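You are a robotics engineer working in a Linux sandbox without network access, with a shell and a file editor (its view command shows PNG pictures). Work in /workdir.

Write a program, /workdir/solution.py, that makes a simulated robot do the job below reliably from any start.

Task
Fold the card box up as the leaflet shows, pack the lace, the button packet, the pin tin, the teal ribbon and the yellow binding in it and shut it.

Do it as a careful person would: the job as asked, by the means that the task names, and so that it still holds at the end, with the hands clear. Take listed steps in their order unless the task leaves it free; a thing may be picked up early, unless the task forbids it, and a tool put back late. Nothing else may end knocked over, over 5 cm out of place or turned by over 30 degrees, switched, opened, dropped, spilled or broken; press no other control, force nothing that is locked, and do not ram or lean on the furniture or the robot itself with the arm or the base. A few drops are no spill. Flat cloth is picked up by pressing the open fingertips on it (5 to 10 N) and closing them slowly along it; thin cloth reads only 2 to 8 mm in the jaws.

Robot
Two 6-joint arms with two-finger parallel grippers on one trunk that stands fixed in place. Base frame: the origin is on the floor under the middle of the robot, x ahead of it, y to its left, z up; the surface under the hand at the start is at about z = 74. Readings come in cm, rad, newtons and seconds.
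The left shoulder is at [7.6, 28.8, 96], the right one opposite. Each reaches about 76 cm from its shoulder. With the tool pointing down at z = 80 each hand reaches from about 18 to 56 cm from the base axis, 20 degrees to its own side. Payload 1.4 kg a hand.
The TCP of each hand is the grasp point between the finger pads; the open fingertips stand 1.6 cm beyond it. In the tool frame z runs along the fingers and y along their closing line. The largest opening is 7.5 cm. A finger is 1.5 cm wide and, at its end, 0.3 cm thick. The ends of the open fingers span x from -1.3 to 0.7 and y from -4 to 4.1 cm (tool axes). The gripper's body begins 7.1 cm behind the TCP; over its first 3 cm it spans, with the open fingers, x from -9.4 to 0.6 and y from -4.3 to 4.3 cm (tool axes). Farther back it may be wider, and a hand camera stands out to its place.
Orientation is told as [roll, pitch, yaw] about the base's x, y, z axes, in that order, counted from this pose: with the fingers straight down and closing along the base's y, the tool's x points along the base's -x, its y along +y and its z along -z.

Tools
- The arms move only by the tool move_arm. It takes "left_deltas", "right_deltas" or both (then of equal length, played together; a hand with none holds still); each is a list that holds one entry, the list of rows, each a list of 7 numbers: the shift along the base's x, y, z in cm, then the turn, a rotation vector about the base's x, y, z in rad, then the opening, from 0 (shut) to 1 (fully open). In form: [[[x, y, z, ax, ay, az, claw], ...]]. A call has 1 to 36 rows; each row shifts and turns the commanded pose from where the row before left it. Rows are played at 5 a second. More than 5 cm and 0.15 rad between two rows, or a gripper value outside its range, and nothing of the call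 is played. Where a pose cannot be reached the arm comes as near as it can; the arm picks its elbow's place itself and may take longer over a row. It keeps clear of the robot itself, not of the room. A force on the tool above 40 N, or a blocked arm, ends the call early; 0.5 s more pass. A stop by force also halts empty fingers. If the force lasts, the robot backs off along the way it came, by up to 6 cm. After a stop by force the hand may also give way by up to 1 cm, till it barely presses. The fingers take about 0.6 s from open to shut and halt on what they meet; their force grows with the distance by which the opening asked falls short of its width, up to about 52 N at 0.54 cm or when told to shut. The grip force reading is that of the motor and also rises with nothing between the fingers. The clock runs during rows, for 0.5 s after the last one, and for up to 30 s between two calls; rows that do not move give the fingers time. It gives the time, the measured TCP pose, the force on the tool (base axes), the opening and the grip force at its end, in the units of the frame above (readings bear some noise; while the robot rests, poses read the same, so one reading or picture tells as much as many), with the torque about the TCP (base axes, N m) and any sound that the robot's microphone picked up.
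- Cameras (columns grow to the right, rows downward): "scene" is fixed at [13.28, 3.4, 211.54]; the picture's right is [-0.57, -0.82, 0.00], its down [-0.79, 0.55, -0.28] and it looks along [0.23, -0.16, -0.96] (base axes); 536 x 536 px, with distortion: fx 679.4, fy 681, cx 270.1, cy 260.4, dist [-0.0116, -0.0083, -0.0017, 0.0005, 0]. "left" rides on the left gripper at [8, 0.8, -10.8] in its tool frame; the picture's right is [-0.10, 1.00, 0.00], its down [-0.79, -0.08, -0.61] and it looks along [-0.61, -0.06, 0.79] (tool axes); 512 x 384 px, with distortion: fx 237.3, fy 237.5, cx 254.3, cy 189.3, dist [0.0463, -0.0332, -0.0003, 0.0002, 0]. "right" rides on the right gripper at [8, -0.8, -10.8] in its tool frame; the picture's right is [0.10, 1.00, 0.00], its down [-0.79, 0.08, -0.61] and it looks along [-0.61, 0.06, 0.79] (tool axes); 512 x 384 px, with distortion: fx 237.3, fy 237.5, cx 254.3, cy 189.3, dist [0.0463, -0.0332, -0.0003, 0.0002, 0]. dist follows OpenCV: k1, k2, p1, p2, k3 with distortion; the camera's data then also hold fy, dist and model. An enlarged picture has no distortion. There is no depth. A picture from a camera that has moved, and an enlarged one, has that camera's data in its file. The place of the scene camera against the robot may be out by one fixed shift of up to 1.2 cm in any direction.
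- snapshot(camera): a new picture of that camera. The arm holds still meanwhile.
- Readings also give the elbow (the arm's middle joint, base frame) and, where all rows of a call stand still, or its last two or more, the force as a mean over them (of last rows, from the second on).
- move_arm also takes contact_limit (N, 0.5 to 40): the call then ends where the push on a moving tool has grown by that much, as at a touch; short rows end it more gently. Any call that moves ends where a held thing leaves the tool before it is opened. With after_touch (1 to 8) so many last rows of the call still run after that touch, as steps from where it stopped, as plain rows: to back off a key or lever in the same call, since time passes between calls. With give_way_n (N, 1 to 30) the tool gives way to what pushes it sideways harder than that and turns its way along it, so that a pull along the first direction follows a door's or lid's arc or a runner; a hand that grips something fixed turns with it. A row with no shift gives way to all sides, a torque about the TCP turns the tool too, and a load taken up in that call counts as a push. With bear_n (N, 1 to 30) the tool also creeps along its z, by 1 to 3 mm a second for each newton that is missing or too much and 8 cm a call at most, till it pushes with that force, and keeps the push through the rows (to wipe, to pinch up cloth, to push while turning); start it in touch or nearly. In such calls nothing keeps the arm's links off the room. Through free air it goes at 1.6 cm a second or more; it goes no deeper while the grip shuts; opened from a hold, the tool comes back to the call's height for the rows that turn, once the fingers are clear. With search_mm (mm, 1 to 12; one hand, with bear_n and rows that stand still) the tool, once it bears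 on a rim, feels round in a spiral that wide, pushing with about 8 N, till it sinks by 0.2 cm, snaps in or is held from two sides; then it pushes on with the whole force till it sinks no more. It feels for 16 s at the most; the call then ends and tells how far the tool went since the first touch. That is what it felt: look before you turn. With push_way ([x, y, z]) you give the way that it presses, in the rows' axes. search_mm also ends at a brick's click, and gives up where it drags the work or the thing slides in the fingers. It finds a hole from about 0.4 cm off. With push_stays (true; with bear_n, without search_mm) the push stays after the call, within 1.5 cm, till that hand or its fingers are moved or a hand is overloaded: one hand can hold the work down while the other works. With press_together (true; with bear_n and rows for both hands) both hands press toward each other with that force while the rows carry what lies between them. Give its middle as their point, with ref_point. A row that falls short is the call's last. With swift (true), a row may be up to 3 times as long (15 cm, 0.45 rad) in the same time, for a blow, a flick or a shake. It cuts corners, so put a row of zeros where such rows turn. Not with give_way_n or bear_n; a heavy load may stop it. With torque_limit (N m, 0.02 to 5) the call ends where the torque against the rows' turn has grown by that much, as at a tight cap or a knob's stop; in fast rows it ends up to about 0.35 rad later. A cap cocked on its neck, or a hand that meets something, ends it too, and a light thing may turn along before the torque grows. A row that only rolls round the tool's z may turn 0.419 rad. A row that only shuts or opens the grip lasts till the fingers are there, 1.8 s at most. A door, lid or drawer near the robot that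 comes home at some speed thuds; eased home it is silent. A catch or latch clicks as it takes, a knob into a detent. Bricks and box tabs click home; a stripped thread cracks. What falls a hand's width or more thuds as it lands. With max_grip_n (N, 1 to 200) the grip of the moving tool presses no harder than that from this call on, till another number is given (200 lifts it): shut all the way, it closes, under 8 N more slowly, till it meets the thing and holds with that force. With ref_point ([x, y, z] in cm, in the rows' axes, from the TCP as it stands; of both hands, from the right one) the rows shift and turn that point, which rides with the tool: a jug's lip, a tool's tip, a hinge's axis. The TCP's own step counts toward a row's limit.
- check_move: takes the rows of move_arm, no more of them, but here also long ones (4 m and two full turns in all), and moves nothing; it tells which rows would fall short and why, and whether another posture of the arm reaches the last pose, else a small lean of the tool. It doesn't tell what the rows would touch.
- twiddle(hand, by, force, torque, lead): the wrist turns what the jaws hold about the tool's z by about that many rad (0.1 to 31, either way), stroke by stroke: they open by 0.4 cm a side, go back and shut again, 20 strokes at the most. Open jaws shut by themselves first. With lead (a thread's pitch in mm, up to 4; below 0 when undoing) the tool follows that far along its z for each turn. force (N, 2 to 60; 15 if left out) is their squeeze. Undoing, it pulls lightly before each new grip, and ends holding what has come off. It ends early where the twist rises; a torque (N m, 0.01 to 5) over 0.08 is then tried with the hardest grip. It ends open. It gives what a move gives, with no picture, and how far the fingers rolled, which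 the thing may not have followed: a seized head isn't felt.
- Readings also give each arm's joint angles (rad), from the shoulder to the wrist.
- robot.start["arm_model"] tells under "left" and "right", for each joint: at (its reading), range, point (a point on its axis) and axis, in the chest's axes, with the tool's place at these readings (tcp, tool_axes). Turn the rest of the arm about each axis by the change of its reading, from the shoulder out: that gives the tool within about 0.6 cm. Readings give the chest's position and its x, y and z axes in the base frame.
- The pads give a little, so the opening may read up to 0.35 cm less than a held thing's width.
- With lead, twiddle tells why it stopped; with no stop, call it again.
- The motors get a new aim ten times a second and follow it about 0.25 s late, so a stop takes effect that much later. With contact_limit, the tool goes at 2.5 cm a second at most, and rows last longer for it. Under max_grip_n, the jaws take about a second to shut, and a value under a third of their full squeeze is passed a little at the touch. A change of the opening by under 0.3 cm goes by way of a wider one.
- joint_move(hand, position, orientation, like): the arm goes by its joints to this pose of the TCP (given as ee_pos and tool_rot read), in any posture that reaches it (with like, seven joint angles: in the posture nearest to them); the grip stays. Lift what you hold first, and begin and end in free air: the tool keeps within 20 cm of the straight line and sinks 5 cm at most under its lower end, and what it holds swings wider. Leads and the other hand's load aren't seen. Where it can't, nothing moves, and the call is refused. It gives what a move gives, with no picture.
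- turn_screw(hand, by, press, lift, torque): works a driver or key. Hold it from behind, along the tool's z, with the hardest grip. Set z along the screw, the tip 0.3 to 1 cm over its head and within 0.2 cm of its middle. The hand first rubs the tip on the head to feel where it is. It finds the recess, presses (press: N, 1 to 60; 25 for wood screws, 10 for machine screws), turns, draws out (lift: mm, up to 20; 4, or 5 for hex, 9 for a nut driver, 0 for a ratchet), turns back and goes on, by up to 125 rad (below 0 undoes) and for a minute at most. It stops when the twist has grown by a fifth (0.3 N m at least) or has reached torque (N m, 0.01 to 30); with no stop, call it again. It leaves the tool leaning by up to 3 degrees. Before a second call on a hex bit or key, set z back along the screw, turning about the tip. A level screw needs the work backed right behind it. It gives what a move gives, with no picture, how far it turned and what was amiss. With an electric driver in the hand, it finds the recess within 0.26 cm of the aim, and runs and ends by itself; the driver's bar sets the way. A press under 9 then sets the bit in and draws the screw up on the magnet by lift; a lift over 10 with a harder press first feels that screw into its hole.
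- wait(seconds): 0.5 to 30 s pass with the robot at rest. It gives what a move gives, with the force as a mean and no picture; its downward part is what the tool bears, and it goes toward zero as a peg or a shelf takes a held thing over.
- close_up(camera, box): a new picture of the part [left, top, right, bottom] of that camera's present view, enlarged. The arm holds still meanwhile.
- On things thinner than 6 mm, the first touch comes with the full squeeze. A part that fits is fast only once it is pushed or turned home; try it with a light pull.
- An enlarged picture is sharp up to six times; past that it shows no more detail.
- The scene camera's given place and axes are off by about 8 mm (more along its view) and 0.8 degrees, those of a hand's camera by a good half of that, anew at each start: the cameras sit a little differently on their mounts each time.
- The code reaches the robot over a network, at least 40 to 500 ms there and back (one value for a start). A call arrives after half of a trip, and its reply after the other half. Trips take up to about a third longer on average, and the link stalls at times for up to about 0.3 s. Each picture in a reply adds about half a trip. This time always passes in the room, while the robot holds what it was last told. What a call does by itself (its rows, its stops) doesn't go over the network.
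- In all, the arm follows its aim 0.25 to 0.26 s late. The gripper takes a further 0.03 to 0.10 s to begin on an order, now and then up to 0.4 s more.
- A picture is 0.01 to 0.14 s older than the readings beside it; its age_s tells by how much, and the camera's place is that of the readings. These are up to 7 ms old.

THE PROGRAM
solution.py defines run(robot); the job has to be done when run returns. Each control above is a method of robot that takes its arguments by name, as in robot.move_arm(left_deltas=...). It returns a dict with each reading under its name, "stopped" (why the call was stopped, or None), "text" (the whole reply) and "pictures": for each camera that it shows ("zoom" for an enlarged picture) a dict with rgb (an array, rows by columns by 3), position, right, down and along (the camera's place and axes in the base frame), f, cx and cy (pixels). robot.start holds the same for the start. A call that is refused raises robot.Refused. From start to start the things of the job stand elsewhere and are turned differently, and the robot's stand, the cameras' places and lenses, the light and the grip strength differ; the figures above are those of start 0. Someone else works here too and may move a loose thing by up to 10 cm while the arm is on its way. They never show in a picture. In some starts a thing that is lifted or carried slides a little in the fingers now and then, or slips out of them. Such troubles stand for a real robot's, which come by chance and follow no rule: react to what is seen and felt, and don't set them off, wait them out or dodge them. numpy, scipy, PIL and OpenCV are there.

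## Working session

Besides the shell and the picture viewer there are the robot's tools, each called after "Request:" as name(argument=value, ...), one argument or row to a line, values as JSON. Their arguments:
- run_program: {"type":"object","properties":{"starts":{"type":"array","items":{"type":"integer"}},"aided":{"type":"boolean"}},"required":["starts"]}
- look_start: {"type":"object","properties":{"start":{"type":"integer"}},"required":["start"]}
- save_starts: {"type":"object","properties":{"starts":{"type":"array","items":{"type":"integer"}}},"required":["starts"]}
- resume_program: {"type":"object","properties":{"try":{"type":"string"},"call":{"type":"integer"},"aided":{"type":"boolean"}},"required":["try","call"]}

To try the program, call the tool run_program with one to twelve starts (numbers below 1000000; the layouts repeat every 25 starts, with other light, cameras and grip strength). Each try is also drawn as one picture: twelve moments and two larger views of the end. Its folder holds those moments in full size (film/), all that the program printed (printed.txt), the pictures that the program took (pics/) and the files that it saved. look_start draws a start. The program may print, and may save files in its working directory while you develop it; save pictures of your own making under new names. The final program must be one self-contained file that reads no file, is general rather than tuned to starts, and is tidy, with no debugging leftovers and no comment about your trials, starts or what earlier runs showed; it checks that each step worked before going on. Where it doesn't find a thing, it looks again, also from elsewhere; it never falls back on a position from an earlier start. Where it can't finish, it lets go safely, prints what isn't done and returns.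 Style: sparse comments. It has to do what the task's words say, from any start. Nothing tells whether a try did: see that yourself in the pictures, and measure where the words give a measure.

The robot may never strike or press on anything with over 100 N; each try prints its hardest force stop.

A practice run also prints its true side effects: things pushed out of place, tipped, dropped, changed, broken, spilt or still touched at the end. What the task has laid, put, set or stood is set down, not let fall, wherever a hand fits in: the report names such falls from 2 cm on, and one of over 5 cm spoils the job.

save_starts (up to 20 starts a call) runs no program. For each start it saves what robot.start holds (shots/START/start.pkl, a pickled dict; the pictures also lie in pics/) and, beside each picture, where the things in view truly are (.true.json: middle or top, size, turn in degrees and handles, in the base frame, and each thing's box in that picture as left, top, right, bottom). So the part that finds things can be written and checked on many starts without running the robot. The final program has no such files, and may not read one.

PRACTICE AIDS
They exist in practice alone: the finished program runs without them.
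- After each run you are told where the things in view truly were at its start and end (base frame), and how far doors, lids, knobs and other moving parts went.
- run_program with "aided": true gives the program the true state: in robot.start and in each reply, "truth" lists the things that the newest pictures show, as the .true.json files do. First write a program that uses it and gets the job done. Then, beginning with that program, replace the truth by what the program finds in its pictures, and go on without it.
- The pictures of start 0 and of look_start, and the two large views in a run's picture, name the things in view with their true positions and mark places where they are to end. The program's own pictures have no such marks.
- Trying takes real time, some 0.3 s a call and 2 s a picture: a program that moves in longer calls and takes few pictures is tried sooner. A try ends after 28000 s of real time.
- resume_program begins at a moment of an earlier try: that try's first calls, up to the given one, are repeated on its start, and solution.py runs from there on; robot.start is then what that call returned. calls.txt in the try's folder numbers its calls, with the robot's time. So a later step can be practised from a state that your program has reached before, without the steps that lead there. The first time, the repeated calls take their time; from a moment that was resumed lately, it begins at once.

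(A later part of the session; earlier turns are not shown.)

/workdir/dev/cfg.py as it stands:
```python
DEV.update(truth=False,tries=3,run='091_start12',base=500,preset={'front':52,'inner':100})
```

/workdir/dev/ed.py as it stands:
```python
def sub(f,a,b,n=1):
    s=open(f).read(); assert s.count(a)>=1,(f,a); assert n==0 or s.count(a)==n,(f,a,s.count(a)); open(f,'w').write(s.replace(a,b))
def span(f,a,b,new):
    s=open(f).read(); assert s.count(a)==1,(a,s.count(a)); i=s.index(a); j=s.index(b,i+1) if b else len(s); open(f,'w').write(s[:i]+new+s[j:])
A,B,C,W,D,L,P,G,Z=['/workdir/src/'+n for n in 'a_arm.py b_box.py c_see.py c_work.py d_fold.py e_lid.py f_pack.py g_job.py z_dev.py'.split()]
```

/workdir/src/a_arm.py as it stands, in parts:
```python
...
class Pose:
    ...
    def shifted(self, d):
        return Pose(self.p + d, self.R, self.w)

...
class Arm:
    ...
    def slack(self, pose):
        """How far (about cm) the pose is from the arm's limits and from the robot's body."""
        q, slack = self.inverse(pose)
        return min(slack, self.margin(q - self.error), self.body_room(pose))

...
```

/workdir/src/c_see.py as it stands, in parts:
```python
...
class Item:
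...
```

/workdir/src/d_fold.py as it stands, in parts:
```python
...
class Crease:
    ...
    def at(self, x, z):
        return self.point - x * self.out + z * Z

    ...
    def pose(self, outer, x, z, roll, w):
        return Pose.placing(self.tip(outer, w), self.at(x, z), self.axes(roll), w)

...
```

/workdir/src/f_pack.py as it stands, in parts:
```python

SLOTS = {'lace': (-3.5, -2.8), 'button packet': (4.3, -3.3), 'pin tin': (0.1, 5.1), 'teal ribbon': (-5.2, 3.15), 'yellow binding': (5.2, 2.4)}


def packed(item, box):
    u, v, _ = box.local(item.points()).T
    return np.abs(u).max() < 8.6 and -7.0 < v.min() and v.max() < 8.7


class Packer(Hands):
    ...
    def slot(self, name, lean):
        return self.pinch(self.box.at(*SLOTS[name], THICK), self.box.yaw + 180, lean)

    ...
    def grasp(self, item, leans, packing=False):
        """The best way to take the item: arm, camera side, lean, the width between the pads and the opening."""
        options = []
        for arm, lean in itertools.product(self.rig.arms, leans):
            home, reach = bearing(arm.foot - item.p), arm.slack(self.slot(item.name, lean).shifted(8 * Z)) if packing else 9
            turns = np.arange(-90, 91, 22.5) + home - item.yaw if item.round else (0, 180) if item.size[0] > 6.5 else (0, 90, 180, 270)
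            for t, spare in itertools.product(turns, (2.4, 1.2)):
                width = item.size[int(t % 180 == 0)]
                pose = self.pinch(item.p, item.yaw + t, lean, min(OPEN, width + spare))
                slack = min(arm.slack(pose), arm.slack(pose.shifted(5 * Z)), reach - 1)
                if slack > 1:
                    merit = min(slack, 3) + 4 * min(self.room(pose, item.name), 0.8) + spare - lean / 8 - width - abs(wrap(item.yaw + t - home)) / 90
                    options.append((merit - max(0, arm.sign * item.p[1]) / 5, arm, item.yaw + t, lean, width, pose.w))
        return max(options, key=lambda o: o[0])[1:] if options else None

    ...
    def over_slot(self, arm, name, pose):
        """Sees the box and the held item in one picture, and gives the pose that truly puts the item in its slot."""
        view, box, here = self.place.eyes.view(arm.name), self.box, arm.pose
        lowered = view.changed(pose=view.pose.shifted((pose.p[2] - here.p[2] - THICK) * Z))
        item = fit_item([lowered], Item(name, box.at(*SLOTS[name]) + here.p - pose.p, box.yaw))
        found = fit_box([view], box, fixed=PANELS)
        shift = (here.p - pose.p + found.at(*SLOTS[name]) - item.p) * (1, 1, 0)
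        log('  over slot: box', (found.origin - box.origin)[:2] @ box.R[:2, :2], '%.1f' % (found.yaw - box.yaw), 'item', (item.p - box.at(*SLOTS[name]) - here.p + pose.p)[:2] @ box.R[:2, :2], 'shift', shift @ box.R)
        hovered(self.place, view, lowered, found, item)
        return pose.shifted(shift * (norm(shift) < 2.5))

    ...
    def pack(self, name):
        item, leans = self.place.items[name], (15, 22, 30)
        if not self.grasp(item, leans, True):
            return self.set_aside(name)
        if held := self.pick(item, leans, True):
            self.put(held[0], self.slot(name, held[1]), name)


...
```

```bash
cd /workdir; cat src/c_see.py
```

```text
CARD_TINT = vec(0.18, 0.365)  # log(R/G), log(G/B), against the table's
PLAN = np.dstack([*np.meshgrid(np.arange(8, 92, 0.5), np.arange(-72, 72, 0.5), indexing='ij'), np.full((168, 288), TABLE)])


def within(low, high):
    return ((PLAN[..., :2] > low) & (PLAN[..., :2] < high)).all(2)


def sample(image, pixels):
    pixels = pixels.astype('f4')
    return cv2.remap(image, pixels[..., 0], pixels[..., 1], cv2.INTER_LINEAR, borderValue=0)


def fill(image, pixels, value=1):
    hull = cv2.convexHull(np.round(np.clip(pixels, -2e4, 2e4) * 16).astype('i4'))
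    cv2.fillConvexPoly(image, hull, value, shift=4)
    return image


def solve(residuals, x, rounds):
    """Robust Gauss-Newton steps; gives the solution and its information matrix."""
    for _ in range(rounds):
        r = residuals(x)
        J = np.array([(residuals(x + 1e-4 * e) - r) / 1e-4 for e in np.eye(len(x))])
        weighted = J / (1 + r * r / 4)
        x = x - np.linalg.solve(weighted @ J.T, weighted @ r)
    return x, weighted @ J.T


def climb(score, state, moves, sizes):
    """Pattern search: `state.changed(move times size)` is kept wherever it scores better."""
    best = score(state)
    for size in sizes:
        for move in moves:
            for sign in (size, -size):
                before = best
                while (value := score(tried := state.changed({k: sign * v for k, v in move.items()}))) > best:
                    best, state = value, tried
                if best > before:
                    break
    return state


class View:
    """An undistorted picture, its camera's pose, and maps of what its pixels show."""

    def __init__(self, picture, pose, rig):
        self.pose, self.f, self.c = pose, vec(picture['f'], picture.get('fy', picture['f'])), vec(picture['cx'], picture['cy'])
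        K, dist = np.array([[self.f[0], 0, self.c[0]], [0, self.f[1], self.c[1]], [0, 0, 1]]), vec(*picture.get('dist', np.zeros(5)))
        self.rgb = cv2.GaussianBlur(cv2.undistort(picture['rgb'].astype('f4'), K, dist), (0, 0), 0.6) + 6
        self.free = (cv2.undistort(np.ones(self.rgb.shape[:2], 'f4'), K, dist) > 0.99).astype('u1')
        for arm in rig.arms:
            for shape in arm.shapes(pose.p):
                if ((shape - pose.p) @ pose.R[:, 2]).min() > 1:
                    fill(self.free, self.project(shape), 0)
        self.free = cv2.erode(self.free, np.ones((7, 7)), borderValue=0).astype('f4')
        self.tint = -np.diff(np.log(self.rgb), axis=2)

    def changed(self, **parts):
        view = copy.copy(self)
        vars(view).update(parts)
        return view

    def past(self, box):
        """The view less what the box's standing panels hide of the items."""
        free, level = self.free.copy(), TABLE + THICK + Item.HEIGHT
        for slab, (R, t) in zip(SLABS, box.frames().values()):
            if (points := slab @ R.T + t)[:, 2].max() > level:
                fill(free, self.project(np.maximum(points, (-999, -999, level))), 0)
        return self.changed(free=free, white=self.white * free)

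    def table_colour(self):
        top = self.plan(np.dstack([self.tint, self.rgb[..., 1], self.free]))[within((33, -55), (59, 55))]
        return np.median(top[(top[:, 3] > 0.99) & (top[:, :2].sum(1) < 0.27) & (np.abs(top[:, 2] - 130) < 60), :3], 0)

    def balance(self, table):
        self.tint -= table[:2].astype('f4')
        self.light = self.rgb[..., 1] / table[2]
        warmth = self.tint @ (CARD_TINT / (CARD_TINT @ CARD_TINT))
        other = (norm(self.tint - warmth[..., None] * CARD_TINT, axis=2) > 0.25) | (warmth > 2.4)
        self.card = (np.clip((warmth - 0.62) / 0.25, -1, 1) * ~other * self.free).astype('f4')
        self.white = self.free * (self.light > 1.3) * (norm(self.tint, axis=2) < 0.27)
        self.table = ((norm(self.tint, axis=2) < 0.07) & (np.abs(self.light - 1) < 0.42)).astype('f4')

    def colour(self, name):
        """Where the pixels have this item's colour."""
        (a, b), light = np.moveaxis(self.tint, 2, 0), self.light
        return self.free * {'lace': (light < 0.66) & (np.hypot(a, b) < 0.25) & (a + b > 0.02), 'button packet': (a < -0.17) & (b < -0.2), 'pin tin': a > 0.65,
                            'teal ribbon': (a < -0.4) & (b > -0.15), 'yellow binding': (b > 0.95) & (a < 0.45)}[name]

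    def scale(self, point):
        return self.f[0] / max(5.0, (point - self.pose.p) @ self.pose.R[:, 2])

    def cover(self, image, shapes):
        """The sum of the image over these convex shapes, and their area, in square cm."""
        mask, area = np.zeros(image.shape, 'u1'), self.scale(shapes[0].mean(0)) ** 2
        for shape in shapes:
            fill(mask, self.project(shape))
        count = cv2.countNonZero(mask)
        return cv2.mean(image, mask)[0] * count / area, count / area

    def prepare(self, box):
        """Marks the thin dark lines that the card's cut edges make, and the steps in shade between its panels."""
        scale, shade = self.scale(box.origin), np.log(self.light)
        dark = cv2.morphologyEx(shade, cv2.MORPH_BLACKHAT, cv2.getStructuringElement(cv2.MORPH_ELLIPSE, (int(0.4 * scale) * 2 + 3,) * 2))
        dark = np.minimum(cv2.GaussianBlur(dark, (0, 0), 0.12 * scale) / 0.35, 1) - 0.45
        slopes = np.gradient(cv2.GaussianBlur(shade, (0, 0), 0.2 * scale) * scale)
        self.marks = (np.dstack([dark, *slopes, np.ones_like(dark)]) * self.free[..., None]).astype('f4')

    def match(self, R, t):
        """How well panels that stand so explain the picture: by their outline, and by the cut edges in sight."""
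        slabs = [SLABS[k] @ R[k].T + t[k] for k in range(len(R))]
        P, N = (np.einsum('nij,nj->ni', R[EDGE_PANEL], a) for a in (EDGE_POINT, EDGE_NORMAL))
        P += t[EDGE_PANEL]
        eye, ends = (self.pose.p - t)[:, None] @ R, (P - t[:, None]) @ R
        hit = eye + (ends - eye) * (eye[..., 2:] / (eye[..., 2:] - ends[..., 2:]))
        hidden = ((eye[..., 2] * ends[..., 2] < 0) & (np.abs(ends[..., 2]) > 0.1) &
                  (hit[..., :2] > BOUNDS[:, :1, :2]).all(2) & (hit[..., :2] < BOUNDS[:, 1:, :2]).all(2)).any(0)
        facing = np.clip(2 * ((self.pose.p - P) * N).sum(1) / norm(self.pose.p - P, axis=1) - 0.3, 0, 1)
        pixels = self.project(P)
        (dark, down, right, free), along = sample(self.marks, pixels[None])[0].T, self.project(P + 0.1 * np.cross(N, R[EDGE_PANEL, :, 2])) - pixels
        step = np.minimum(np.abs(right * along[:, 1] - down * along[:, 0]) / (norm(along, axis=1) + 1e-6) / 0.6, 1) - 0.4 * free
        return self.cover(self.card, slabs)[0] + ~hidden @ (0.5 * facing * dark + 0.4 * step)

    def project(self, points, pose=None):
        d = (points - (pose or self.pose).p) @ (pose or self.pose).R
        return d[..., :2] / np.maximum(d[..., 2:], 0.1) * self.f + self.c

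    def plan(self, image, height=0.0):
        return sample(image, self.project(PLAN + height * Z))

    def outline_fit(self, box):
        """The camera's pose that lays the flat blank's outline on the picture's, a pivot, and the pose's covariance about it."""
        N = EDGE_NORMAL[EDGE_OPEN] @ box.R.T
        P = EDGE_POINT[EDGE_OPEN] @ box.R.T + box.origin
        P[:, 2] += np.where(((self.pose.p - P) * N).sum(1) > 0, 0.2, THICK)
        pivot = P[np.argsort(norm(P - self.pose.p, axis=1))[:150]].mean(0)
        warm, x = self.rgb[..., 0] - self.rgb[..., 2], np.zeros(6)

        def camera(x):
            return Pose(pivot + x[:3] + rot(x[3:]) @ (self.pose.p - pivot), rot(x[3:]) @ self.pose.R)
        for reach, noise in ((30, 10), (24, 6), (16, 4), (10, 2.5), (6, 1.5), (4, 1), (4, 0.7)):
            pixels, beside = self.project(P, camera(x)), self.project(P + 0.05 * np.cross(N, Z), camera(x))
            n = (beside - pixels)[:, ::-1] * (-1, 1)
            n *= (np.sign(((self.project(P + 0.05 * N, camera(x)) - pixels) * n).sum(1)) / (norm(n, axis=1) + 1e-9))[:, None]
            s = np.arange(-reach - 3, reach + 3.1, 0.5)
            card, tone = (sample(image, pixels[:, None] + s[:, None] * n[:, None]) for image in (self.card, warm))
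            drop, s = np.maximum(0, tone[:, 4:-8] - tone[:, 8:-4]) / np.maximum(tone[:, :-12], 15), s[6:-6]
            merit = drop * np.maximum(0, card[:, :-12]) * np.maximum(0, -card[:, 12:]) * np.exp(-(s / reach) ** 2 / 2)
            weight = drop ** 2 * (np.abs(s - s[merit.argmax(1), None]) < 1.6) + 1e-9
            seen, ok = sample(self.free, pixels[None])[0] > 0.99, merit.max(1) > 0.12
            target = pixels + (weight @ s / weight.sum(1))[:, None] * n

            def misses(x):
                return ((self.project(P[ok], camera(x)) - target[ok]) * n[ok]).sum(1)
            x, information = solve(lambda x: np.r_[misses(x) / noise, x / np.repeat((1, 0.05), 3)], x, 2)
        if (np.abs(misses(x)) < 1.5).sum() > max(50, 0.6 * seen.sum()):
            return camera(x), pivot, 25 * np.linalg.inv(information) + np.diag(np.repeat((0.1, 0.004), 3) ** 2)


def search(views, box, yaws):
    """The box at the place and turn, anywhere on the table, where its shape covers most card."""
    plans, best = [view.plan(view.card, THICK) for view in views], (-np.inf, box)
    for yaw in yaws:
        turned, total = Box(box.origin, yaw, box.angle), 0
        for view, plan in zip(views, plans):
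            shape = np.zeros((161, 161), 'f4')
            for outline, (R, t) in zip(OUTLINES, turned.frames().values()):
                rays = outline @ R.T + t - view.pose.p
                fill(shape, 80 + 2 * (view.pose.p + rays * (TABLE + THICK - view.pose.p[2]) / rays[:, 2:] - box.origin)[:, 1::-1])
            total = total + cv2.filter2D(plan, -1, shape, borderType=cv2.BORDER_CONSTANT)
        total = np.where(within((22, -38), (66, 30)), total, -np.inf)
        if total.max() > best[0]:
            best = total.max(), Box(PLAN.reshape(-1, 3)[total.argmax()], yaw, box.angle)
    return best[1]


def fit_box(views, guess, loose=(), fixed=()):
    """The box's place and angles that explain the views best; the loose panels may stand at any angle."""
    def score(box):
        R, t = map(np.array, zip(*box.frames().values()))
        doubt = sum(min(4, ((box.angle[name] - a) / (40 if name in loose else 10)) ** 2) for name, a in guess.angle.items())
        sunk = max(0, TABLE - (BOUNDS @ R[:, 2, :, None] + t[:, 2, None, None]).min())
        return sum(view.match(R, t) for view in views) - 0.3 * doubt - 30 * sunk
    for view in views:
        view.prepare(guess)
    placing = [{'x': 0.1}, {'y': 0.1}, {'yaw': 0.3}, {'yaw': 0.3, 'x': 0.05}]
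    loose = [name for name in loose if name not in fixed]
    bending = [{name: 1.5} for name, a in guess.angle.items() if (abs(a) > 3 or name in loose) and name not in fixed]
    bending += [{'back': 1.5, 'lid': -1.9}] * ({'lid': 1.5} in bending)

    def scan(box):
        for name in loose:
            limit = {'inner': 185, 'flap': max(72, guess.angle[name] + 15)}.get(name, 130)
            box = max([box] + [box.changed({name: a - box.angle[name]}) for a in range(-20, int(limit), 6)], key=score)
        return box
    starts = [guess] if (scanned := scan(guess)) is guess else [guess, scanned]
    return max((climb(score, scan(climb(score, box, placing + bending, (6, 2))), placing + bending, (3, 1, 0.5)) for box in starts), key=score)


def misfit(views, box):
    """The share of the box's outline, in the worst view, that has no card inside it or has card outside it."""
    worst = 0
    for view in views:
        mask = np.zeros(view.card.shape, 'u1')
        for slab, (R, t) in zip(SLABS, box.frames().values()):
            fill(mask, view.project(slab @ R.T + t))
        depth = (cv2.distanceTransform(mask, cv2.DIST_L2, 3) - cv2.distanceTransform(1 - mask, cv2.DIST_L2, 3)) / view.scale(box.origin)
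        band = (np.abs(np.abs(depth) - 1.0) < 0.4) & (view.free > 0)
        worst = max(worst, (np.sign(depth) * view.card < -0.5)[band].sum() / max(band.sum(), 40 * view.scale(box.origin) ** 2))
    return worst


def find_table_edge(views):
    """The x of the table's near edge."""
    table, known = 0, 1e-3
    for view in views:
        weight = view.plan(view.free * (view.card < 0.5)) * within((0, -48), (99, 48))
        table, known = table + (view.plan(view.table) * weight).sum(1), known + weight.sum(1)
    step = np.convolve(table / known, np.repeat((1, -1), 4), 'same')
    return PLAN[np.argmax(step * (PLAN[:, 0, 0] > 12) * (PLAN[:, 0, 0] < 42)), 0, 0]


class Item:
    SIZES = {'lace': (7.4, 5.0), 'button packet': (5.5, 4.0), 'pin tin': (4.8, 4.8), 'teal ribbon': (5.0, 5.0), 'yellow binding': (5.0, 5.0)}
    HEIGHT = 1.8

    def __init__(self, name, p, yaw=0.0):
        self.name, self.p, self.yaw, self.size = name, vec(*p[:2], TABLE), yaw, self.SIZES[name]
        self.round = self.size[0] == self.size[1]

    def changed(self, steps):
        return Item(self.name, self.p + (steps.get('x', 0), steps.get('y', 0), 0), self.yaw + steps.get('yaw', 0))

    def points(self, size=None, heights=(0, HEIGHT)):
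        rim = heading(np.arange(0, 360, 22.5)[:, None]) if self.round else vec((1, 1, 0), (1, -1, 0), (-1, -1, 0), (-1, 1, 0))
        rim = self.p + (rim * (*(size or self.size), 0) / 2) @ turn(Z, self.yaw).T
        return np.vstack([rim + z * Z for z in heights])

    def match(self, view, colour):
        """How well the item explains the picture; the lace is wound round the middle of a white card."""
        if self.name != 'lace':
            return view.cover(2 * np.maximum(colour, view.white) - view.free, [self.points()])[0]
        wound, card, white = self.points((5.3, 4.9), (0.1, 1.7)), self.points((7.4, 4.6), [0.9]), 4 * view.white - 1.5 * view.free
        return view.cover(2 * colour - view.free - white, [wound])[0] + view.cover(white, [wound, card])[0]

    def distance(self, points):
        """How far these points stay from the item."""
        p = np.abs((points - self.p - self.HEIGHT / 2 * Z) @ turn(Z, self.yaw))
        flat = norm(p[:, :2], axis=1) - self.size[0] / 2 if self.round else norm(np.maximum(0, p[:, :2] - vec(*self.size) / 2), axis=1)
        return np.hypot(np.maximum(0, flat), np.maximum(0, p[:, 2] - self.HEIGHT / 2)).min()


def find_item(views, name, where):
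    """The item, if the views show it within the part `where` of the plan."""
    def share(images, size):
        return (sum(cv2.blur(view.plan(image, 1.6), (size, size)) for view, image in zip(views, images)) /
                np.maximum(0.9, sum(cv2.blur(view.plan(view.free, 1.6), (size, size)) for view in views)))
    colours = [view.colour(name) for view in views]
    merit = share(colours, 7) - 1.5 * np.maximum(0, share(colours, 29) - 0.2)
    if name == 'lace':
        merit *= share([view.white for view in views], 19) > 0.015
    merit *= where * (share([view.free * np.maximum(view.table, view.card) for view in views], 29) > 0.3)
    if merit.max() < 0.33:
        return None
    return fit_item(views, Item(name, PLAN.reshape(-1, 3)[merit.argmax()]), range(0, 180, 12))


def fit_item(views, item, turns=(0,)):
    def score(item):
        return sum(map(item.match, views, colours))
    colours, moves = [view.colour(item.name) for view in views], [{'x': 0.1}, {'y': 0.1}]
    item = climb(score, item, moves, (5,))
    item = max((item.changed({'yaw': yaw}) for yaw in turns[:1 if item.round else None]), key=score)
    return climb(score, item, moves + [{'yaw': 2}] * (not item.round), (3, 1, 0.5))


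class Eyes:
    """Takes pictures, and learns from the flat blank how the cameras sit and what the joints' readings are off by."""

    def __init__(self, rig):
        self.rig, self.colour, self.overview = rig, {}, rig.robot.start['pictures']['scene']
        self.mounts = dict.fromkeys(('scene', 'left', 'right'), np.zeros(6))
        self.sightings, self.touches, self.places = [], [], []

    def camera(self, name, picture, q):
        p, R = vec(*picture['position']), Rotation.from_matrix(np.c_[picture['right'], picture['down'], picture['along']]).as_matrix()
        if name != 'scene':
            arm = getattr(self.rig, name)
            read, true = arm.posed(q, 0), arm.posed(q + arm.error, 0)
            p, R = true.at((p - read.p) @ read.R), true.R @ read.R.T @ R
        return Pose(p + R @ self.mounts[name][:3], R @ rot(self.mounts[name][3:]))

    def develop(self, name, picture):
        source = name, {k: v for k, v in picture.items() if k != 'rgb'}, None if name == 'scene' else getattr(self.rig, name).q
        view = View(picture, self.camera(*source), self.rig)
        if name not in self.colour:
            self.colour[name] = view.table_colour()
        view.balance(self.colour[name])
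        view.source = source
        return view

    def view(self, name):
        return self.develop(name, self.rig.note(self.rig.robot.snapshot(camera=name))['pictures'][name])

    def zoom(self, points):
        """The scene camera's picture of these points, enlarged."""
        whole = self.develop('scene', self.overview)
        pixels, size = whole.project(points), vec(*whole.free.shape[::-1])
        half = np.clip(0.56 * np.ptp(pixels, axis=0).max() + 8, 45, size.min() / 2)
        middle = np.clip((pixels.min(0) + pixels.max(0)) / 2, half, size - half)
        reply = self.rig.robot.close_up(camera='scene', box=[int(a) for a in (*(middle - half), *(middle + half))])
        return self.develop('scene', self.rig.note(reply)['pictures']['zoom'])

    def sight(self, view, box):
        """Notes where the view's camera stands against the blank, which lies about as `box` says."""
        fit = view.outline_fit(box) or view.outline_fit(box := search([view], box, box.yaw + np.arange(-12, 13, 3)))
        if fit:
            pose, pivot, covariance = fit
            whiten = np.linalg.inv(np.linalg.cholesky(covariance)) @ np.kron(np.eye(2), box.R)
            self.sightings.append((view.source, len(self.places) - 1, box.R.T @ pose.R, box.local(pivot), (pivot - pose.p) @ pose.R, whiten))
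            self.adjust()
        return bool(fit)

    def adjust(self):
        def take(x):
            self.rig.left.error, self.rig.right.error, *mounts = x[:30].reshape(5, 6)
            self.mounts, self.places = dict(zip(self.mounts, mounts)), [Box(p[:2], p[2]) for p in x[30:].reshape(-1, 3)]

        def residuals(x):
            take(x)
            out = [x[:30] / spread, [(arm.posed(q + arm.error, 0).at(point)[2] - TABLE - THICK) / 0.1 for arm, q, point in self.touches]]
            for source, place, R, pivot, seen_at, whiten in self.sightings:
                pose, box = self.camera(*source), self.places[place]
                out.append(whiten @ np.r_[box.local(pose.at(seen_at)) - pivot, rotvec(box.R.T @ pose.R @ R.T)])
            return np.concatenate([*out, (x - start)[30:] / 10])
        spread = np.r_[[0.03, 0.03, 0.03, 0.06, 0.06, 0.06] * 2, np.repeat((2, 0.03, 0.6, 0.012, 0.6, 0.012), 3)]
        start = np.r_[self.rig.left.error, self.rig.right.error, np.ravel([*self.mounts.values()]),
                      np.ravel([(*box.origin[:2], box.yaw) for box in self.places])]
        take(solve(residuals, start, 4)[0])
```

```bash
cd /workdir; python3 - <<'E'
import sys; sys.path.insert(0,'dev')
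from ed import *
span(P,"SLOTS = {","\n\n\ndef packed","""SLOTS = {'lace': (-3.9, -2.8), 'button packet': (0, 4.2), 'pin tin': (4.2, -2.9), 'teal ribbon': (-5.35, 3.15), 'yellow binding': (5.35, 3.0)}
CROSSWISE = {'button packet': 90}""")
sub(P,"""            turns = np.arange(-90, 91, 22.5) + home - item.yaw if item.round else (0, 180) if item.size[0] > 6.5 else (0, 90, 180, 270)
""","""            turns = np.arange(0, 360, 180 if packing or item.size[0] > 6.5 else 90) + CROSSWISE.get(item.name, 0)
            if item.round:
                turns = np.arange(-90, 91, 22.5) + home - item.yaw
""")
sub(P,"Item(name, box.at(*SLOTS[name]) + here.p - pose.p, box.yaw))","Item(name, box.at(*SLOTS[name]) + here.p - pose.p, box.yaw + CROSSWISE.get(name, 0)))")
sub(P,"arm.slack(self.slot(item.name, lean).shifted(8 * Z)) if packing else 9","arm.slack(self.slot(item.name, lean).shifted(6 * Z)) if packing else 9")
sub(P,"item, leans = self.place.items[name], (15, 22, 30)","item, leans = self.place.items[name], (15, 22, 30, 37)")
E
grep -n "there = Item" -A6 src/f_pack.py; cat src/d_fold.py | sed -n 1,215p
```

```text
135:            there = Item(item.name, p, bearing(arm.foot - p))
136-            if all(norm(other.p - p) > 9.5 for other in place.items.values() if other.name != item.name) and not in_the_way(there, place, 1.5):
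137-                pose = self.pinch(p, there.yaw, lean)
138-                ease = min(arm.slack(pose), arm.slack(self.pinch(p, there.yaw, 15)), 4)
139-                if ease > 1.5:
140-                    options.append((3 * ease - norm(p - item.p), pose))
141-        if not options:


SIDES = ('near wall', 'far wall')
HOLD_FORCE = 24.0
LIFT_GAP, LIFT_ROLL = 3.5, -12.0


class Crease:
    """A crease that lies on the table, seen along it: x runs inward from it, z up. The edge to be lifted lies
    `reach` outside it, or, where that is negative, on the other side."""

    def __init__(self, box, name, along, camera, lean, reach, lead=15):
        point, out, _ = box.crease(name)
        self.out, self.reach = out * np.sign(reach), abs(reach)
        self.axis = np.cross(self.out, Z)
        self.point, self.camera, self.lean, self.lead = point + along * self.axis, camera, lean, lead

    def at(self, x, z):
        return self.point - x * self.out + z * Z

    def axes(self, roll):
        """Fingers closing across the crease; a positive roll lifts the outer one."""
        side = bearing(self.camera * self.axis) - self.camera * np.clip(self.lean / 2, -6, 6)
        return turn(self.axis, roll) @ attitude(side, side, self.lean)

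    def tip(self, outer, w):
        R = self.axes(0)
        return lowest(R, outer * np.sign(R[:, 1] @ self.out) * w / 2)

    def pose(self, outer, x, z, roll, w):
        return Pose.placing(self.tip(outer, w), self.at(x, z), self.axes(roll), w)

    def force(self, a, push, moment):
        """A push along the panel at the angle a, and what it takes to give this moment."""
        return (moment / self.reach * (Z * cos(a) - self.out * sin(a))) - push * (self.out * cos(a) + Z * sin(a))

    def on_edge(self, a, push=0.0, moment=0.0, under=0.0):
        """The outer pad pressed on the edge of the panel at the angle a: pose, fingertip and force."""
        pose = self.pose(1, -self.reach * cos(a), self.reach * sin(a) - 0.15 - under, LIFT_ROLL + 0.7 * max(0, a - 8), OPEN)
        return pose, self.tip(1, OPEN), self.force(a, push, moment)

    def arc(self, a, under=0.0):
        """The outer finger behind the panel at the angle a."""
        r = self.reach - np.interp(a, [25, 45, 75, 110, 140], [0, 0.4, 1.3, 1.4, 0.9])
        r -= max(0, self.reach - 5) * np.interp(a, [0, 60], [0, 0.22])
        x, z = -r * cos(a) - 0.15 * sin(a), max(-0.15 - under, r * sin(a) - np.interp(a, [25, 45, 75], [0.7 + under, 0.7, 0]))
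        drop = np.interp(a, [22, 45, 62, 90], [0, 0.7, 0.6, 0]) * (self.reach < 5)
        w = np.interp(a, [20, 60], [OPEN, LIFT_GAP])
        moment = np.interp(a, [0, 12, 30, 60, 135], [0, 19, 18, 19, 22]) * self.reach / (self.reach - 0.5)
        push = np.interp(a, [25, 35, 45, 60, 80], [38, 32, 24, 13, 0] if self.reach < 5 else [38, 27, 16, 0, 0]) / self.reach
        return (self.pose(1, x + 0.25 * drop, z - drop, np.interp(a, [50, 110, 140, 170], [-self.lead, 0, 0, -10]), w), self.tip(1, w),
                self.force(a, push, moment))

    def pressed(self, a, force):
        pose, tip, _ = self.arc(a)
        return pose, tip, force * (Z * cos(a + 10) - self.out * sin(a + 10))


class Hands:
    """Ways of holding and moving the box, as it was last seen."""

    def __init__(self, place):
        self.place, self.rig, self.box = place, place.rig, place.box

    def pins(self, spots, force=HOLD_FORCE, worth=lambda spot: 0, states=()):
        """Ways for an arm to pin the card down with its shut fingers, clear of the box in these states too: merit and step."""
        def ways(arm):
            for spot in [p for p in spots if p[0] > self.place.edge + 2]:
                home = bearing(arm.foot - spot)
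                for camera, (toward, lean) in itertools.product((-70, -35, 0, 35, 70), [(0, 0), *itertools.product((-90, -45, 0, 45), (14, 28))]):
                    R = attitude(home + arm.sign * camera, home - arm.sign * toward, lean)
                    step = Pose.placing(lowest(R), spot, R), lowest(R), -force * Z
                    if arm.ease(step) > 1 and (room := min(box.clearance(hand_points(step[0])) for box in (self.box, *states))) > 1.3:
                        centres, radii = (a[12:] for a in arm.bulk(step[0]))
                        room = min(room, *(box.clearance(centres, radii=radii) for box in (self.box, *states[-1:])))
                        if room > 0.3:
                            yield worth(spot) + min(room, 3) - lean / 15 - abs(camera) / 100, step
        return ways

    def grips(self, wall, places):
        """Ways for an arm to take a standing wall between its fingers: merit and step."""
        def ways(arm):
            for v, camera, lean in itertools.product(places, (-1, 1), (-24, -12, 0, 12, 24)):
                c = Crease(self.box, wall, 0, camera, lean, 4.8)
                c.point = c.point + self.box.R @ (0, v, 0)
                pose = c.pose(0, 0, 2.4, 0, max(3.5, 1.4 + 9.6 * cos(self.box.angle[wall])))
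                if arm.slack(pose) > 1 and self.box.clearance(hand_points(pose), [wall]) > 0.7:
                    yield -abs(lean) / 25, (pose, 0 * Z, 0 * Z)
        return ways

    def pair(self, works, helps, line=None):
        """The best of the works (merit, arm, key steps, plan), with one of the ways for the other hand to help."""
        best, holds, rated, retries = None, {}, [], self.place.retries
        random = np.random.default_rng(retries)
        for merit, arm, steps, plan in works:
            slack = min(map(arm.ease, steps))
            if slack > 0.2:
                rated.append((merit + min(4, slack) / 2 - 4 * max(0, 1 - slack) + 0.4 * retries * random.normal(), arm, steps, plan))
        for merit, arm, steps, plan in sorted(rated, key=lambda w: -w[0])[:30]:
            holder = self.rig.other(arm)
            if holder not in holds:
                holds[holder] = [(m + min(holder.slack(step[0]), 4) / 2 + 0.2 * retries * random.normal(), step[0], holder.sweep([step])) for m, step in helps(holder)]
            swept = arm.sweep(steps)
            for m, pose, bulk in holds[holder]:
                total = merit + m - (0 if line is None else ((pose.p - steps[0][0].p) @ line) ** 2 / 6)
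                if (best is None or total > best[0]) and (room := gap(swept, bulk)) > 0.5:
                    total -= max(0, 4 + retries - room) + 2 * max(0, 3 + retries / 2 - room)
                    if best is None or total > best[0]:
                        best = total, arm, plan, pose, room
        if best is None:
            raise Trouble('the hands cannot both reach the box')
        log('pair', best[1].name, [x for x in best[2] if not isinstance(x, Arm)] if isinstance(best[2], tuple) and len(best[2]) > 2 else '', 'hold', self.box.local(best[3].p), best[3].R[:, 2], 'room %.1f merit %.1f' % (best[4], best[0]))
        return best[1:4]

    def take(self, arm, grip):
        self.rig.travel(arm, grip.shifted(4 * Z), TABLE + 7)
        self.rig.go(arm, grip, step=2)
        self.rig.settle(arm, grip, 1)
        self.rig.squeeze(arm, 15)
        trace(arm, 0 * Z, 'took')
        arm.holding = True

    def release(self, arm):
        self.rig.send(arm, [arm.order(arm.pose.opened(4))], snap=True, hold=1)
        self.rig.let_up(arm, 5)

    def pin(self, arm, pose, force=HOLD_FORCE, brace=0.0):
        point = lowest(pose.R)
        self.rig.travel(arm, pose.shifted(2 * Z), max(TABLE + 8, self.rig.safe * (arm is self.rig.left)), 0)
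        pose = self.rig.touch(arm, pose, point)
        self.rig.send(arm, [arm.pushing(pose, point, -force * Z + k * brace) for k in (0, 1)], step=0.8, swing=0.05)
        trace(arm, point, 'pin')
        arm.holding = True

    def plan_fold(self, name, reach, lead, places, pins, keys):
        works = []
        for arm, along, camera, lean in itertools.product(self.rig.arms, places, (-1, 1), (-20, -10, 10, 20, 30)):
            c = Crease(self.box, name, along, camera, lean, reach, lead)
            works.append((-abs(lean - 8) / 12, arm, keys(c), (along, camera, lean, reach, lead)))
        return self.pair(works, pins, c.axis)

    def slide(self, goal):
        """Presses a fingertip of each hand on the flat blank and slides it to where the goal lies."""
        rig, box = self.rig, self.box
        shift, swing = goal.origin - box.origin, goal.yaw - box.yaw
        shift, swing = shift * min(1.3, 1 + 2.5 / norm(shift)), swing + np.clip(0.6 * swing, -7, 7)  # the fingers slip a little
        way = [Box(box.origin + t * shift, box.yaw + t * swing) for t in np.linspace(0, 1, int(max(norm(shift) / 2, abs(swing) / 5)) + 2)]
        paths = {}
        for arm, v in ((rig.left, 21), (rig.right, -6)):
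            ways = []
            for u, lean in itertools.product((-6, -3, 0, 3, 6), (0, 12, 24)):
                home = bearing(arm.foot - box.at(u, v))
                R = attitude(home, home, lean)
                poses = [Pose.placing(lowest(R), b.at(u, v, THICK), turn(Z, b.yaw - box.yaw) @ R) for b in way]
                inside = min(poses[0].p[0], poses[-1].p[0]) - self.place.edge
                ease = min(arm.ease((pose, lowest(R), 4 * unit(shift) - 6 * Z)) for pose in (poses[0], poses[-1]))
                ways.append((min(4, inside - 2, ease, 4 * box.clearance(hand_points(poses[0])) - 2) - lean / 20 - abs(u) / 10, poses))
            paths[arm] = max(ways, key=lambda w: w[0])[1]
        for arm, poses in paths.items():
            rig.travel(arm, poses[0].shifted(2 * Z), rig.safe)
            arm.holding = True
            level = rig.touch(arm, poses[0], lowest(poses[0].R)).p - poses[0].p
            paths[arm] = [pose.shifted(level) for pose in poses]
        pull = {arm: 3.5 * (poses[-1].p - poses[0].p) / max(2, norm(poses[-1].p - poses[0].p)) for arm, poses in paths.items()}
        rig.play({arm: [arm.pushing(poses[0], lowest(poses[0].R), -6 * Z)] +
                  [arm.pushing(pose, lowest(pose.R), pull[arm] - 6 * Z) for pose in poses] for arm, poses in paths.items()}, step=1.0, swing=0.06)
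        for arm, poses in paths.items():
            log('slid', arm.pose.p - poses[-1].p)
        rig.play({arm: [arm.pushing(arm.pose, lowest(arm.pose.R), -4 * Z), arm.order(arm.pose.shifted(0.5 * Z)), arm.order(arm.pose.shifted(4 * Z))]
                  for arm in paths}, step=1.0, swing=0.06)
        rig.left.holding = rig.right.holding = False

    def drag(self, goal):
        """Takes the box by a side wall and draws it to where the goal lies."""
        box, arm, options = self.box, self.rig.right, []
        way = [Box(box.origin + t * (goal.origin - box.origin), box.yaw + t * (goal.yaw - box.yaw)) for t in np.linspace(0, 1, 6)]
        for wall in [wall for wall in SIDES if box.angle[wall] > 55]:
            for merit, (grip, _, _) in self.grips(wall, (-2, 0, 2))(arm):
                poses = [Pose(b.at(*box.local(grip.p)), b.R @ box.R.T @ grip.R) for b in way]
                room = min([1.0] + [item.distance(hand_points(grip)) for item in self.place.items.values()])
                options.append((merit + min(3, *map(arm.slack, poses)) + 3 * room, grip, poses))
        if not options:
            raise Trouble('the box is out of reach')
        _, grip, poses = max(options, key=lambda o: o[0])
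        self.take(arm, grip)
        self.rig.go(arm, *poses, step=1.5, swing=0.08)
        self.rig.settle(arm, poses[-1], 1)
        self.release(arm)

    def set_up(self, arm, pose, hold, force=HOLD_FORCE, brace=0.0):
        """Brings the working hand over its place and pins the card with the other."""
        self.rig.travel(arm, pose.shifted(6 * Z), self.rig.safe)
        self.pin(self.rig.other(arm), hold, force, brace)

    def loosen(self, name, spots, walls, to=32, places=(-5, 0, 5)):
        """Pins a flat panel and tips the rest up by a standing wall, so that the panel's edge stays off the table."""
        rig, box = self.rig, self.box
        hinge, out, _ = box.crease(name)
        hinge, out = vec(*hinge[:2], TABLE), heading(bearing(out))

        def tipped(pose, a):
            S = turn(np.cross(Z, out), a)
            return Pose.placing(Z, hinge + S @ (pose.at(Z) - hinge), pose.R), Z, S @ Z * 2.5 * (a > 0)
        works = [(merit, arm, [tipped(grip, a) for a in (0, to / 2, to)], grip) for arm, wall in itertools.product(rig.arms, walls)
                 for merit, (grip, _, _) in self.grips(wall, places)(arm) if (hinge - grip.p) @ out > 11]
        arm, grip, hold = self.pair(works, self.pins([box.at(u, v, THICK) for u, v in spots], 20))
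        self.set_up(arm, grip, hold, 20)
        self.take(arm, grip)
        grip = arm.pose
        rig.send(arm, [arm.pushing(*tipped(grip, a)) for a in np.linspace(0, to, 6)], step=2, swing=0.08)
        trace(arm, 0 * Z, 'tipped')
        rig.go(arm, *[tipped(grip, a)[0] for a in np.linspace(to, 1, 5)], step=2, swing=0.08)
        self.release(arm)
        rig.let_up(rig.other(arm), 7)
```

```bash
cd /workdir; cat dev/mk.sh; grep "^==" runs/088_start0/log.txt | tail -12; grep "^==" runs/088_start13/log.txt | tail -9;  grep "^==" runs/088_start6/log.txt | tail -9; echo "DEV.update(truth=False,tries=3,run='088_start13',base=553)" > dev/cfg.py; dev/mk.sh dev/cfg.py
```

```text
#!/bin/bash
cd /workdir; cat src/[a-y]_*.py src/z_dev.py "$@" > solution.py; python3 -m py_compile solution.py
== pack lace | call 772 t1344 cpu87 (37.5 -6.8 9) nW92 fW89? nF90? fF90? nB88? fB87? F90 I179 B30 nw85 fw84 fl53
== pack button packet | call 799 t1379 cpu88 (37.7 -5.5 14) nW92 fW89? nF90? fF90? nB88? fB82? F90 I179 B29 nw85 fw84 fl53
== move box | call 814 t1398 cpu89 (38.7 -8.5 12) nW90 fW89? nF90? fF90? nB88? fB82? F90 I179 B29 nw85 fw84 fl53
== shut lid | call 844 t1451 cpu91 (38.6 -9.4 13) nW90 fW89? nF90 fF90? nB90? fB87? F90 I179 B46 L26 nw84 fw84 fl74
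== pack yellow binding | call 857 t1467 cpu92 (40.1 -9.2 13) nW90 fW89? nF90 fF90? nB90? fB87? F90 I179 B42 L24 nw84 fw84 fl74
== pack yellow binding | call 886 t1507 cpu93 (41.5 -9.3 16) nW90 fW89? nF90? fF90 nB90 fB87? F90 I179 B41? L23 nw84 fw84 fl74
== move box | call 901 t1526 cpu94 (39.0 -8.8 11) nW90 fW89? nF90? fF90 nB90? fB87? F90 I179 B41 L23 nw84 fw84 fl74
== pack yellow binding | call 916 t1542 cpu95 (41.0 -8.3 9) nW90 fW89? nF90? fF90? nB90? fB87? F90 I179 B40 L23 nw84 fw84 fl74
== pack yellow binding | call 940 t1581 cpu96 (40.4 -4.9 -12) nW90? fW91? nF90? fF90? nB90 fB87? F90 I179 B39 L23 nw84 fw84 fl74
== move box | call 955 t1602 cpu97 (38.7 -8.6 11) nW90 fW91? nF90? fF90? nB90? fB87? F90 I179 B39 L23 nw84 fw84 fl74
== pack yellow binding | call 968 t1616 cpu99 (39.1 -8.8 13) nW90 fW91? nF90? fF90? nB90? fB87? F90 I179 B39 L23 nw84 fw84 fl74
== pack yellow binding | call 984 t1639 cpu100 (39.1 -8.8 13) nW90 fW91? nF90 fF90? nB90? fB87? F89 I179 B39 L23 nw84 fw84 fl74
== raise_back back | call 693 t1205 cpu76 (39.5 -7.4 10) nW89 fW89? nF90 fF90? nB83? fB89? F90 I179 B90? nw85 fw83 fl54
== pack lace | call 728 t1250 cpu79 (39.8 -8.2 11) nW89 fW89? nF90 fF90 nB91 fB89? F90 I179 B33? nw85 fw83? fl54
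== pack yellow binding | call 741 t1265 cpu80 (42.0 -8.4 14) nW89 fW89? nF90 fF90? nB90? fB89? F90 I179 B32? nw85 fw83 fl54
== raise_back back | call 757 t1301 cpu82 (42.0 -8.4 14) nW89 fW89? nF90 fF90? nB90? fB89? F90 I179 B39? nw85 fw83 fl54
== pack yellow binding | call 772 t1318 cpu83 (43.6 -8.6 17) nW89 fW89? nF90 fF90? nB90? fB89? F90 I179 B35? nw85 fw83 fl54
== move box | call 787 t1336 cpu84 (40.1 -9.8 11) nW89 fW89? nF90 fF90? nB90? fB89? F90 I179 B35? nw85 fw83 fl54
== pack lace | call 818 t1376 cpu86 (32.0 -12.4 14) nW89 fW89 nF90 fF90 nB90? fB89? F90 I179 B5? nw85? fw83 fl53
== move box | call 832 t1402 cpu87 (39.5 -9.3 11) nW91 fW89? nF90 fF90 nB90? fB89? F90 I179 B6? nw85 fw83 fl53
== raise_back back | call 853 t1442 cpu89 (39.7 -9.1 12) nW91 fW90? nF90 fF90 nB90? fB84? F90 I179 nw85 fw83? fl53
== fold_flap flap | call 504 t1176 cpu60 (38.6 -9.3 10) nW89 fW89? nF90 fF90? nB90? fB91? F90 I179 B35? nw85 fw85 fl56
== pack teal ribbon | call 536 t1238 cpu61 (38.4 -9.3 9) nW89 fW89? nF90 fF90? nB90? fB91? F90 I179 B34? nw85 fw85 fl56
== pack pin tin | call 568 t1296 cpu62 (38.4 -9.3 9) nW89 fW89? nF90 fF90 nB90? fB91? F90 I179 B34? nw85 fw85? fl56
== pack yellow binding | call 596 t1346 cpu63 (38.4 -9.3 9) nW89 fW89? nF90 fF90 nB90? fB91? F90 I179 B34? nw85 fw85? fl56
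== pack lace | call 624 t1400 cpu64 (38.3 -9.0 8) nW89 fW89? nF90 fF90 nB83? fB91? F90 I179 B33? nw85 fw85? fl56
== pack button packet | call 647 t1445 cpu66 (38.3 -9.0 8) nW89 fW89? nF90 fF90 nB83? fB91? F90 I179 B33? nw85 fw85? fl56
== pack button packet | call 675 t1493 cpu67 (38.3 -9.0 8) nW89 fW89? nF90 fF90 nB83? fB91? F90 I179 B33? nw85 fw85? fl56
== pack button packet | call 702 t1544 cpu68 (38.3 -9.0 8) nW89 fW89? nF90 fF90 nB83? fB89? F90 I179 B33? nw85 fw85? fl56
== shut lid | call 731 t1608 cpu70 (38.7 -7.8 8) nW89 fW89? nF90 fF90? nB89 fB89? F90 I179 B86? L80 nw87 fw87? fl91
```

Request:
resume_program(
  try="088_start13",
  call=553,
  aided=true,
)

```text
start 13: the program ran to its end; ended at 1358 s after 249 calls; force stops 0; side effects: none; picture: runs/094_start13/film.png
truly, at the start (base frame, cm): card box middle [47.3, -4.8, 74.1], turned -23.0 degrees; lace middle [52.2, 38.5, 74.9], turned 70.0 degrees; card box inside top [47.4, -4.7, 74.3], turned -23.0 degrees; button packet middle [40.4, 28.5, 74.9], turned -7.0 degrees; pin tin middle [57.5, -28.9, 74.9], turned -21.0 degrees; teal ribbon middle [36.6, -44.4, 74.9], turned 10.0 degrees; yellow binding middle [56.0, -39.7, 74.9], turned 148.0 degrees; card box left side middle [36.6, -0.4, 74.1], turned to 0.0 degrees (shut 90.0, open 0.0); card box left back ear middle [40.7, 9.3, 74.1], turned to 0.0 degrees (shut 90.0, open 0.0); card box left front ear middle [32.5, -10.3, 74.1], turned to -0.0 degrees (shut 90.0, open 0.0); card box left lid wing middle [45.6, 18.5, 74.1], turned to 0.0 degrees (shut 90.0, open 0.0); card box back wall middle [51.3, 4.9, 74.1], turned to -0.0 degrees (shut 90.0, open 0.0); card box front wall middle [43.2, -14.6, 74.1], turned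 to -0.0 degrees (shut 90.0, open 0.0); card box wall top middle [42.2, -17.1, 74.1], turned to -0.0 degrees (shut 90.0, open 0.0); card box inner wall middle [41.2, -19.6, 74.1], turned to 0.0 degrees (shut 90.0, open 0.0); card box lid middle [55.2, 14.2, 74.1], turned to 0.0 degrees (shut 90.0, open 0.0)
truly, at the end (base frame, cm): card box middle [40.1, -9.0, 74.2], turned 11.0 degrees; lace middle [37.0, -11.6, 75.2], turned 12.0 degrees; card box inside top [40.1, -8.9, 74.3], turned 11.0 degrees; button packet middle [35.2, 5.8, 74.9], turned 107.0 degrees; pin tin middle [66.1, -28.9, 74.9], turned -21.0 degrees; teal ribbon middle [36.3, -47.2, 74.9], turned 24.0 degrees; yellow binding middle [56.0, -39.7, 74.9], turned 148.0 degrees; card box lid flap middle [34.9, 18.2, 83.2], turned to 46.1 degrees (shut 90.0, open 0.0); card box right lid wing middle [45.2, 11.7, 80.5], turned to 83.1 degrees (shut 90.0, open 0.0); card box wall top middle [41.6, -16.7, 79.0], turned to 80.0 degrees (shut 90.0, open 0.0); card box inner wall middle [41.6, -16.4, 76.7], turned to 99.0 degrees (shut 90.0, open 0.0); card box front wall middle [41.7, -17.1, 76.6], turned to 89.5 degrees (shut 90.0, open 0.0); card box right front ear middle [47.8, -15.5, 76.6], turned to 89.6 degrees (shut 90.0, open 0.0); card box lid middle [36.4, 10.4, 78.7], turned to -1.3 degrees (shut 90.0, open 0.0); card box left front ear middle [35.4, -17.9, 76.6], turned to 89.9 degrees (shut 90.0, open 0.0); card box right side middle [49.2, -7.3, 76.6], turned to 88.7 degrees (shut 90.0, open 0.0)
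truly, parts that move: card box left side turns from 90 (shut) to 0 (open) degrees: 0 at the start, -0.9 to 150.4 on the way, 88.6 at the end; card box left back ear turns from 90 (shut) to 0 (open) degrees: 0 at the start, -40.7 to 170.5 on the way, 79.4 at the end; card box left front ear turns from 90 (shut) to 0 (open) degrees: -0 at the start, -40.8 to 167.2 on the way, 89.9 at the end; card box left lid wing turns from 90 (shut) to 0 (open) degrees: 0 at the start, 0 to 165.9 on the way, 85.3 at the end; card box back wall turns from 90 (shut) to 0 (open) degrees: -0 at the start, -1.5 to 90.5 on the way, 22 at the end; card box front wall turns from 90 (shut) to 0 (open) degrees: -0 at the start, -0 to 90.9 on the way, 89.5 at the end; card box wall top turns from 90 (shut) to 0 (open) degrees: -0 at the start, -0 to 98.4 on the way, 80 at the end; card box inner wall turns from 90 (shut) to 0 (open) degrees: 0 at the start, 0 to 110.1 on the way, 99 at the end
Not done: the button packet is not found
```

```bash
cd /workdir; grep -v "^  \. " runs/094_start13/log.txt | cut -c1-220 | head -80
```

```text
   look1 mis 0.05 off [-0.77  0.5 ] -0.1 fl+68
== resumed | call 558 t992 cpu1 (39.8 -8.9 12) nW89 fW89? nF90 fF90? nB90? fB89? F90 I179 B34? nw85 fw83 fl54
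   seen lace [0.05 0.01] 2
low l tip [21.07 44.68 -0.16] F [ 1.88 -0.83 -4.92] w7.51 lag0.03 1.2 (39.8 -8.9 12) nW89? fW89? nF90 fF90 nB90? fB89 F90 I179 B34? nw85? fw83 fl54
  picked lace 4.98 of 5.0, level -0.16
  over slot: box [-0.02 -0.56] 0.3 item [ 0.3  -0.01] shift [-0.3  -0.57  0.  ]
put l tip [-5.43 -2.1   0.55] F [ 0.79 -1.77 -3.5 ] w4.98 lag0.05 1.0 (39.8 -8.9 12) nW89 fW89 nF90 fF90 nB90 fB89? F90 I179 B34 nw85? fw83? fl54?
   look2 mis 0.06 off [-0.72  0.7 ] 0.6 fl+68
== pack lace | call 596 t1047 cpu3 (39.7 -8.9 11) nW89 fW89? nF90 fF90? nB90? fB89? F90 I179 B34? nw85 fw83 fl54
   seen lace [ 1.06 -0.32] 1
low r tip [-4.6  -0.81  0.24] F [ 1.05  0.13 -4.96] w7.43 lag0.03 0.8 (39.7 -8.9 11) nW89 fW89 nF90 fF90 nB90 fB89? F90 I179 B34 nw85? fw83? fl54?
  picked lace 4.97 of 5.0, level 0.24
  over slot: box [-0.03 -0.66] -0.6 item [-0.78 -0.09] shift [ 0.72 -0.52  0.  ]
put r tip [-4.02 -2.25  0.23] F [ 0.68  0.23 -3.48] w4.97 lag0.02 0.5 (39.7 -9.1 11) nW89 fW89 nF90 fF90 nB90 fB89? F90 I179 B33 nw85? fw83? fl54?
   look3 mis 0.05 off [-0.82  0.65] 0.6 fl+68
== pack lace | call 634 t1094 cpu5 (39.7 -9.1 11) nW89 fW89? nF90 fF90? nB90? fB89? F90 I179 B33? nw85 fw83 fl54
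   seen button packet [ 0.58 -0.26] 1
low l tip [ 6.48 44.15 -0.15] F [ 1.15 -1.57 -5.4 ] w7.43 lag0.02 0.9 (39.7 -9.1 11) nW89? fW89? nF90 fF90? nB90? fB89 F90 I179? B33 nw85 fw83 fl54
  picked button packet 5.39 of 5.5, level -0.15
  over slot: box [-17.87   3.97] 1.8 item [1.06 0.19] shift [-19.06   3.78   0.  ]
put l tip [ 3.96 34.67  0.03] F [ 0.85 -1.8  -3.95] w5.40 lag0.05 1.1 (35.1 -38.6 3 tilt(15, 76.2)) nW89? fW89 nF90? fF90 nB90? fB89? F90 I179 B20? L-3 nw85 fw83 fl45
   look4 mis 0.13 off [-0.15  0.7 ] 4.5 fB+6 B-9 nw+31 fw-18 fl-5
   look5 mis 0.23 off [-0.2  0.1] 3.5 nB-155 B-10 nw-99 fw-16
   look6 mis 0.41 off [-4.18 14.05] 0.5 nB+7 B+65 fl+76
== pack button packet | call 689 t1169 cpu27 (35.1 -39.1 3 tilt(7, 75.2)) nW89 fW89 nF90? fF90? nB90 fB89 F90? I179? B19 L-3 nw85 fw83 fl46
took r tip [-12.67  12.26   4.07] F [-1.56 -2.77  8.91] w0.01 lag0.02 0.4 (35.1 -39.1 3 tilt(7, 75.2)) nW89 fW89? nF90? fF90? nB90 fB89 F90? I179 B19 L-3 nw85 fw83 fl46
   look7 mis 0.21 off [ 8.65 13.6 ] 85.9 nB-163 fB+47 B+82 nw-86 fw+41
   look8 mis 0.31 off [3.5 5.9] 101.2 nB-116 fB-5 B+66 fw+6 fl+8
   look9 mis 0.40 off [7.38 9.45] 61.9 nB+6 B+66
== move box | call 732 t1242 cpu48 (33.8 -33.8 -32 tilt(7, 75.1)) nW89 fW89 nF90? fF90? nB90 fB89 F90 I179 B18 L-3 nw85 fw83? fl46?
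took r tip [-1.42  2.93  3.98] F [-0.01 -1.08  2.43] w0.02 lag0.02 0.4 (33.8 -33.8 -32 tilt(7, 75.1)) nW89 fW89 nF90? fF90? nB90 fB89 F90? I179 B18 L-3 nw85 fw83 fl46?
   look10 mis 0.41 off [6.88 5.9 ] 61.2 nB+24 fB-11 B+44
   look11 mis 0.34 off [7.55 5.85] 61.8 nB+23 fB-7 B+84
   look12 mis 0.06 off [-0.45  0.05] 0.7 nB+5 nw+7
== move box | call 774 t1313 cpu66 (31.8 -21.6 -47) nW89 fW89 nF90? fF90? nB78 fB89 F90 I179 B19 L-1? nw85 fw83? fl46?
took r tip [-9.85  1.6   3.92] F [ 0.42 -0.29  2.83] w0.28 lag0.02 0.4 (32.1 -21.8 -46) nW89 fW89 nF90? fF90? nB78 fB89 F90 I179 B20 L-1? nw85 fw83? fl46?
   look13 mis 0.07 off [-0.6 -0.5] 0.2 nB-5 nw+7 fw-11
== move box | call 789 t1340 cpu67 (40.1 -9.0 11) nW89 fW89? nF90 fF90? nB79 fB89? F90 I179 B22? L-1 nw85 fw83 fl46
GIVEN UP the button packet is not found
```

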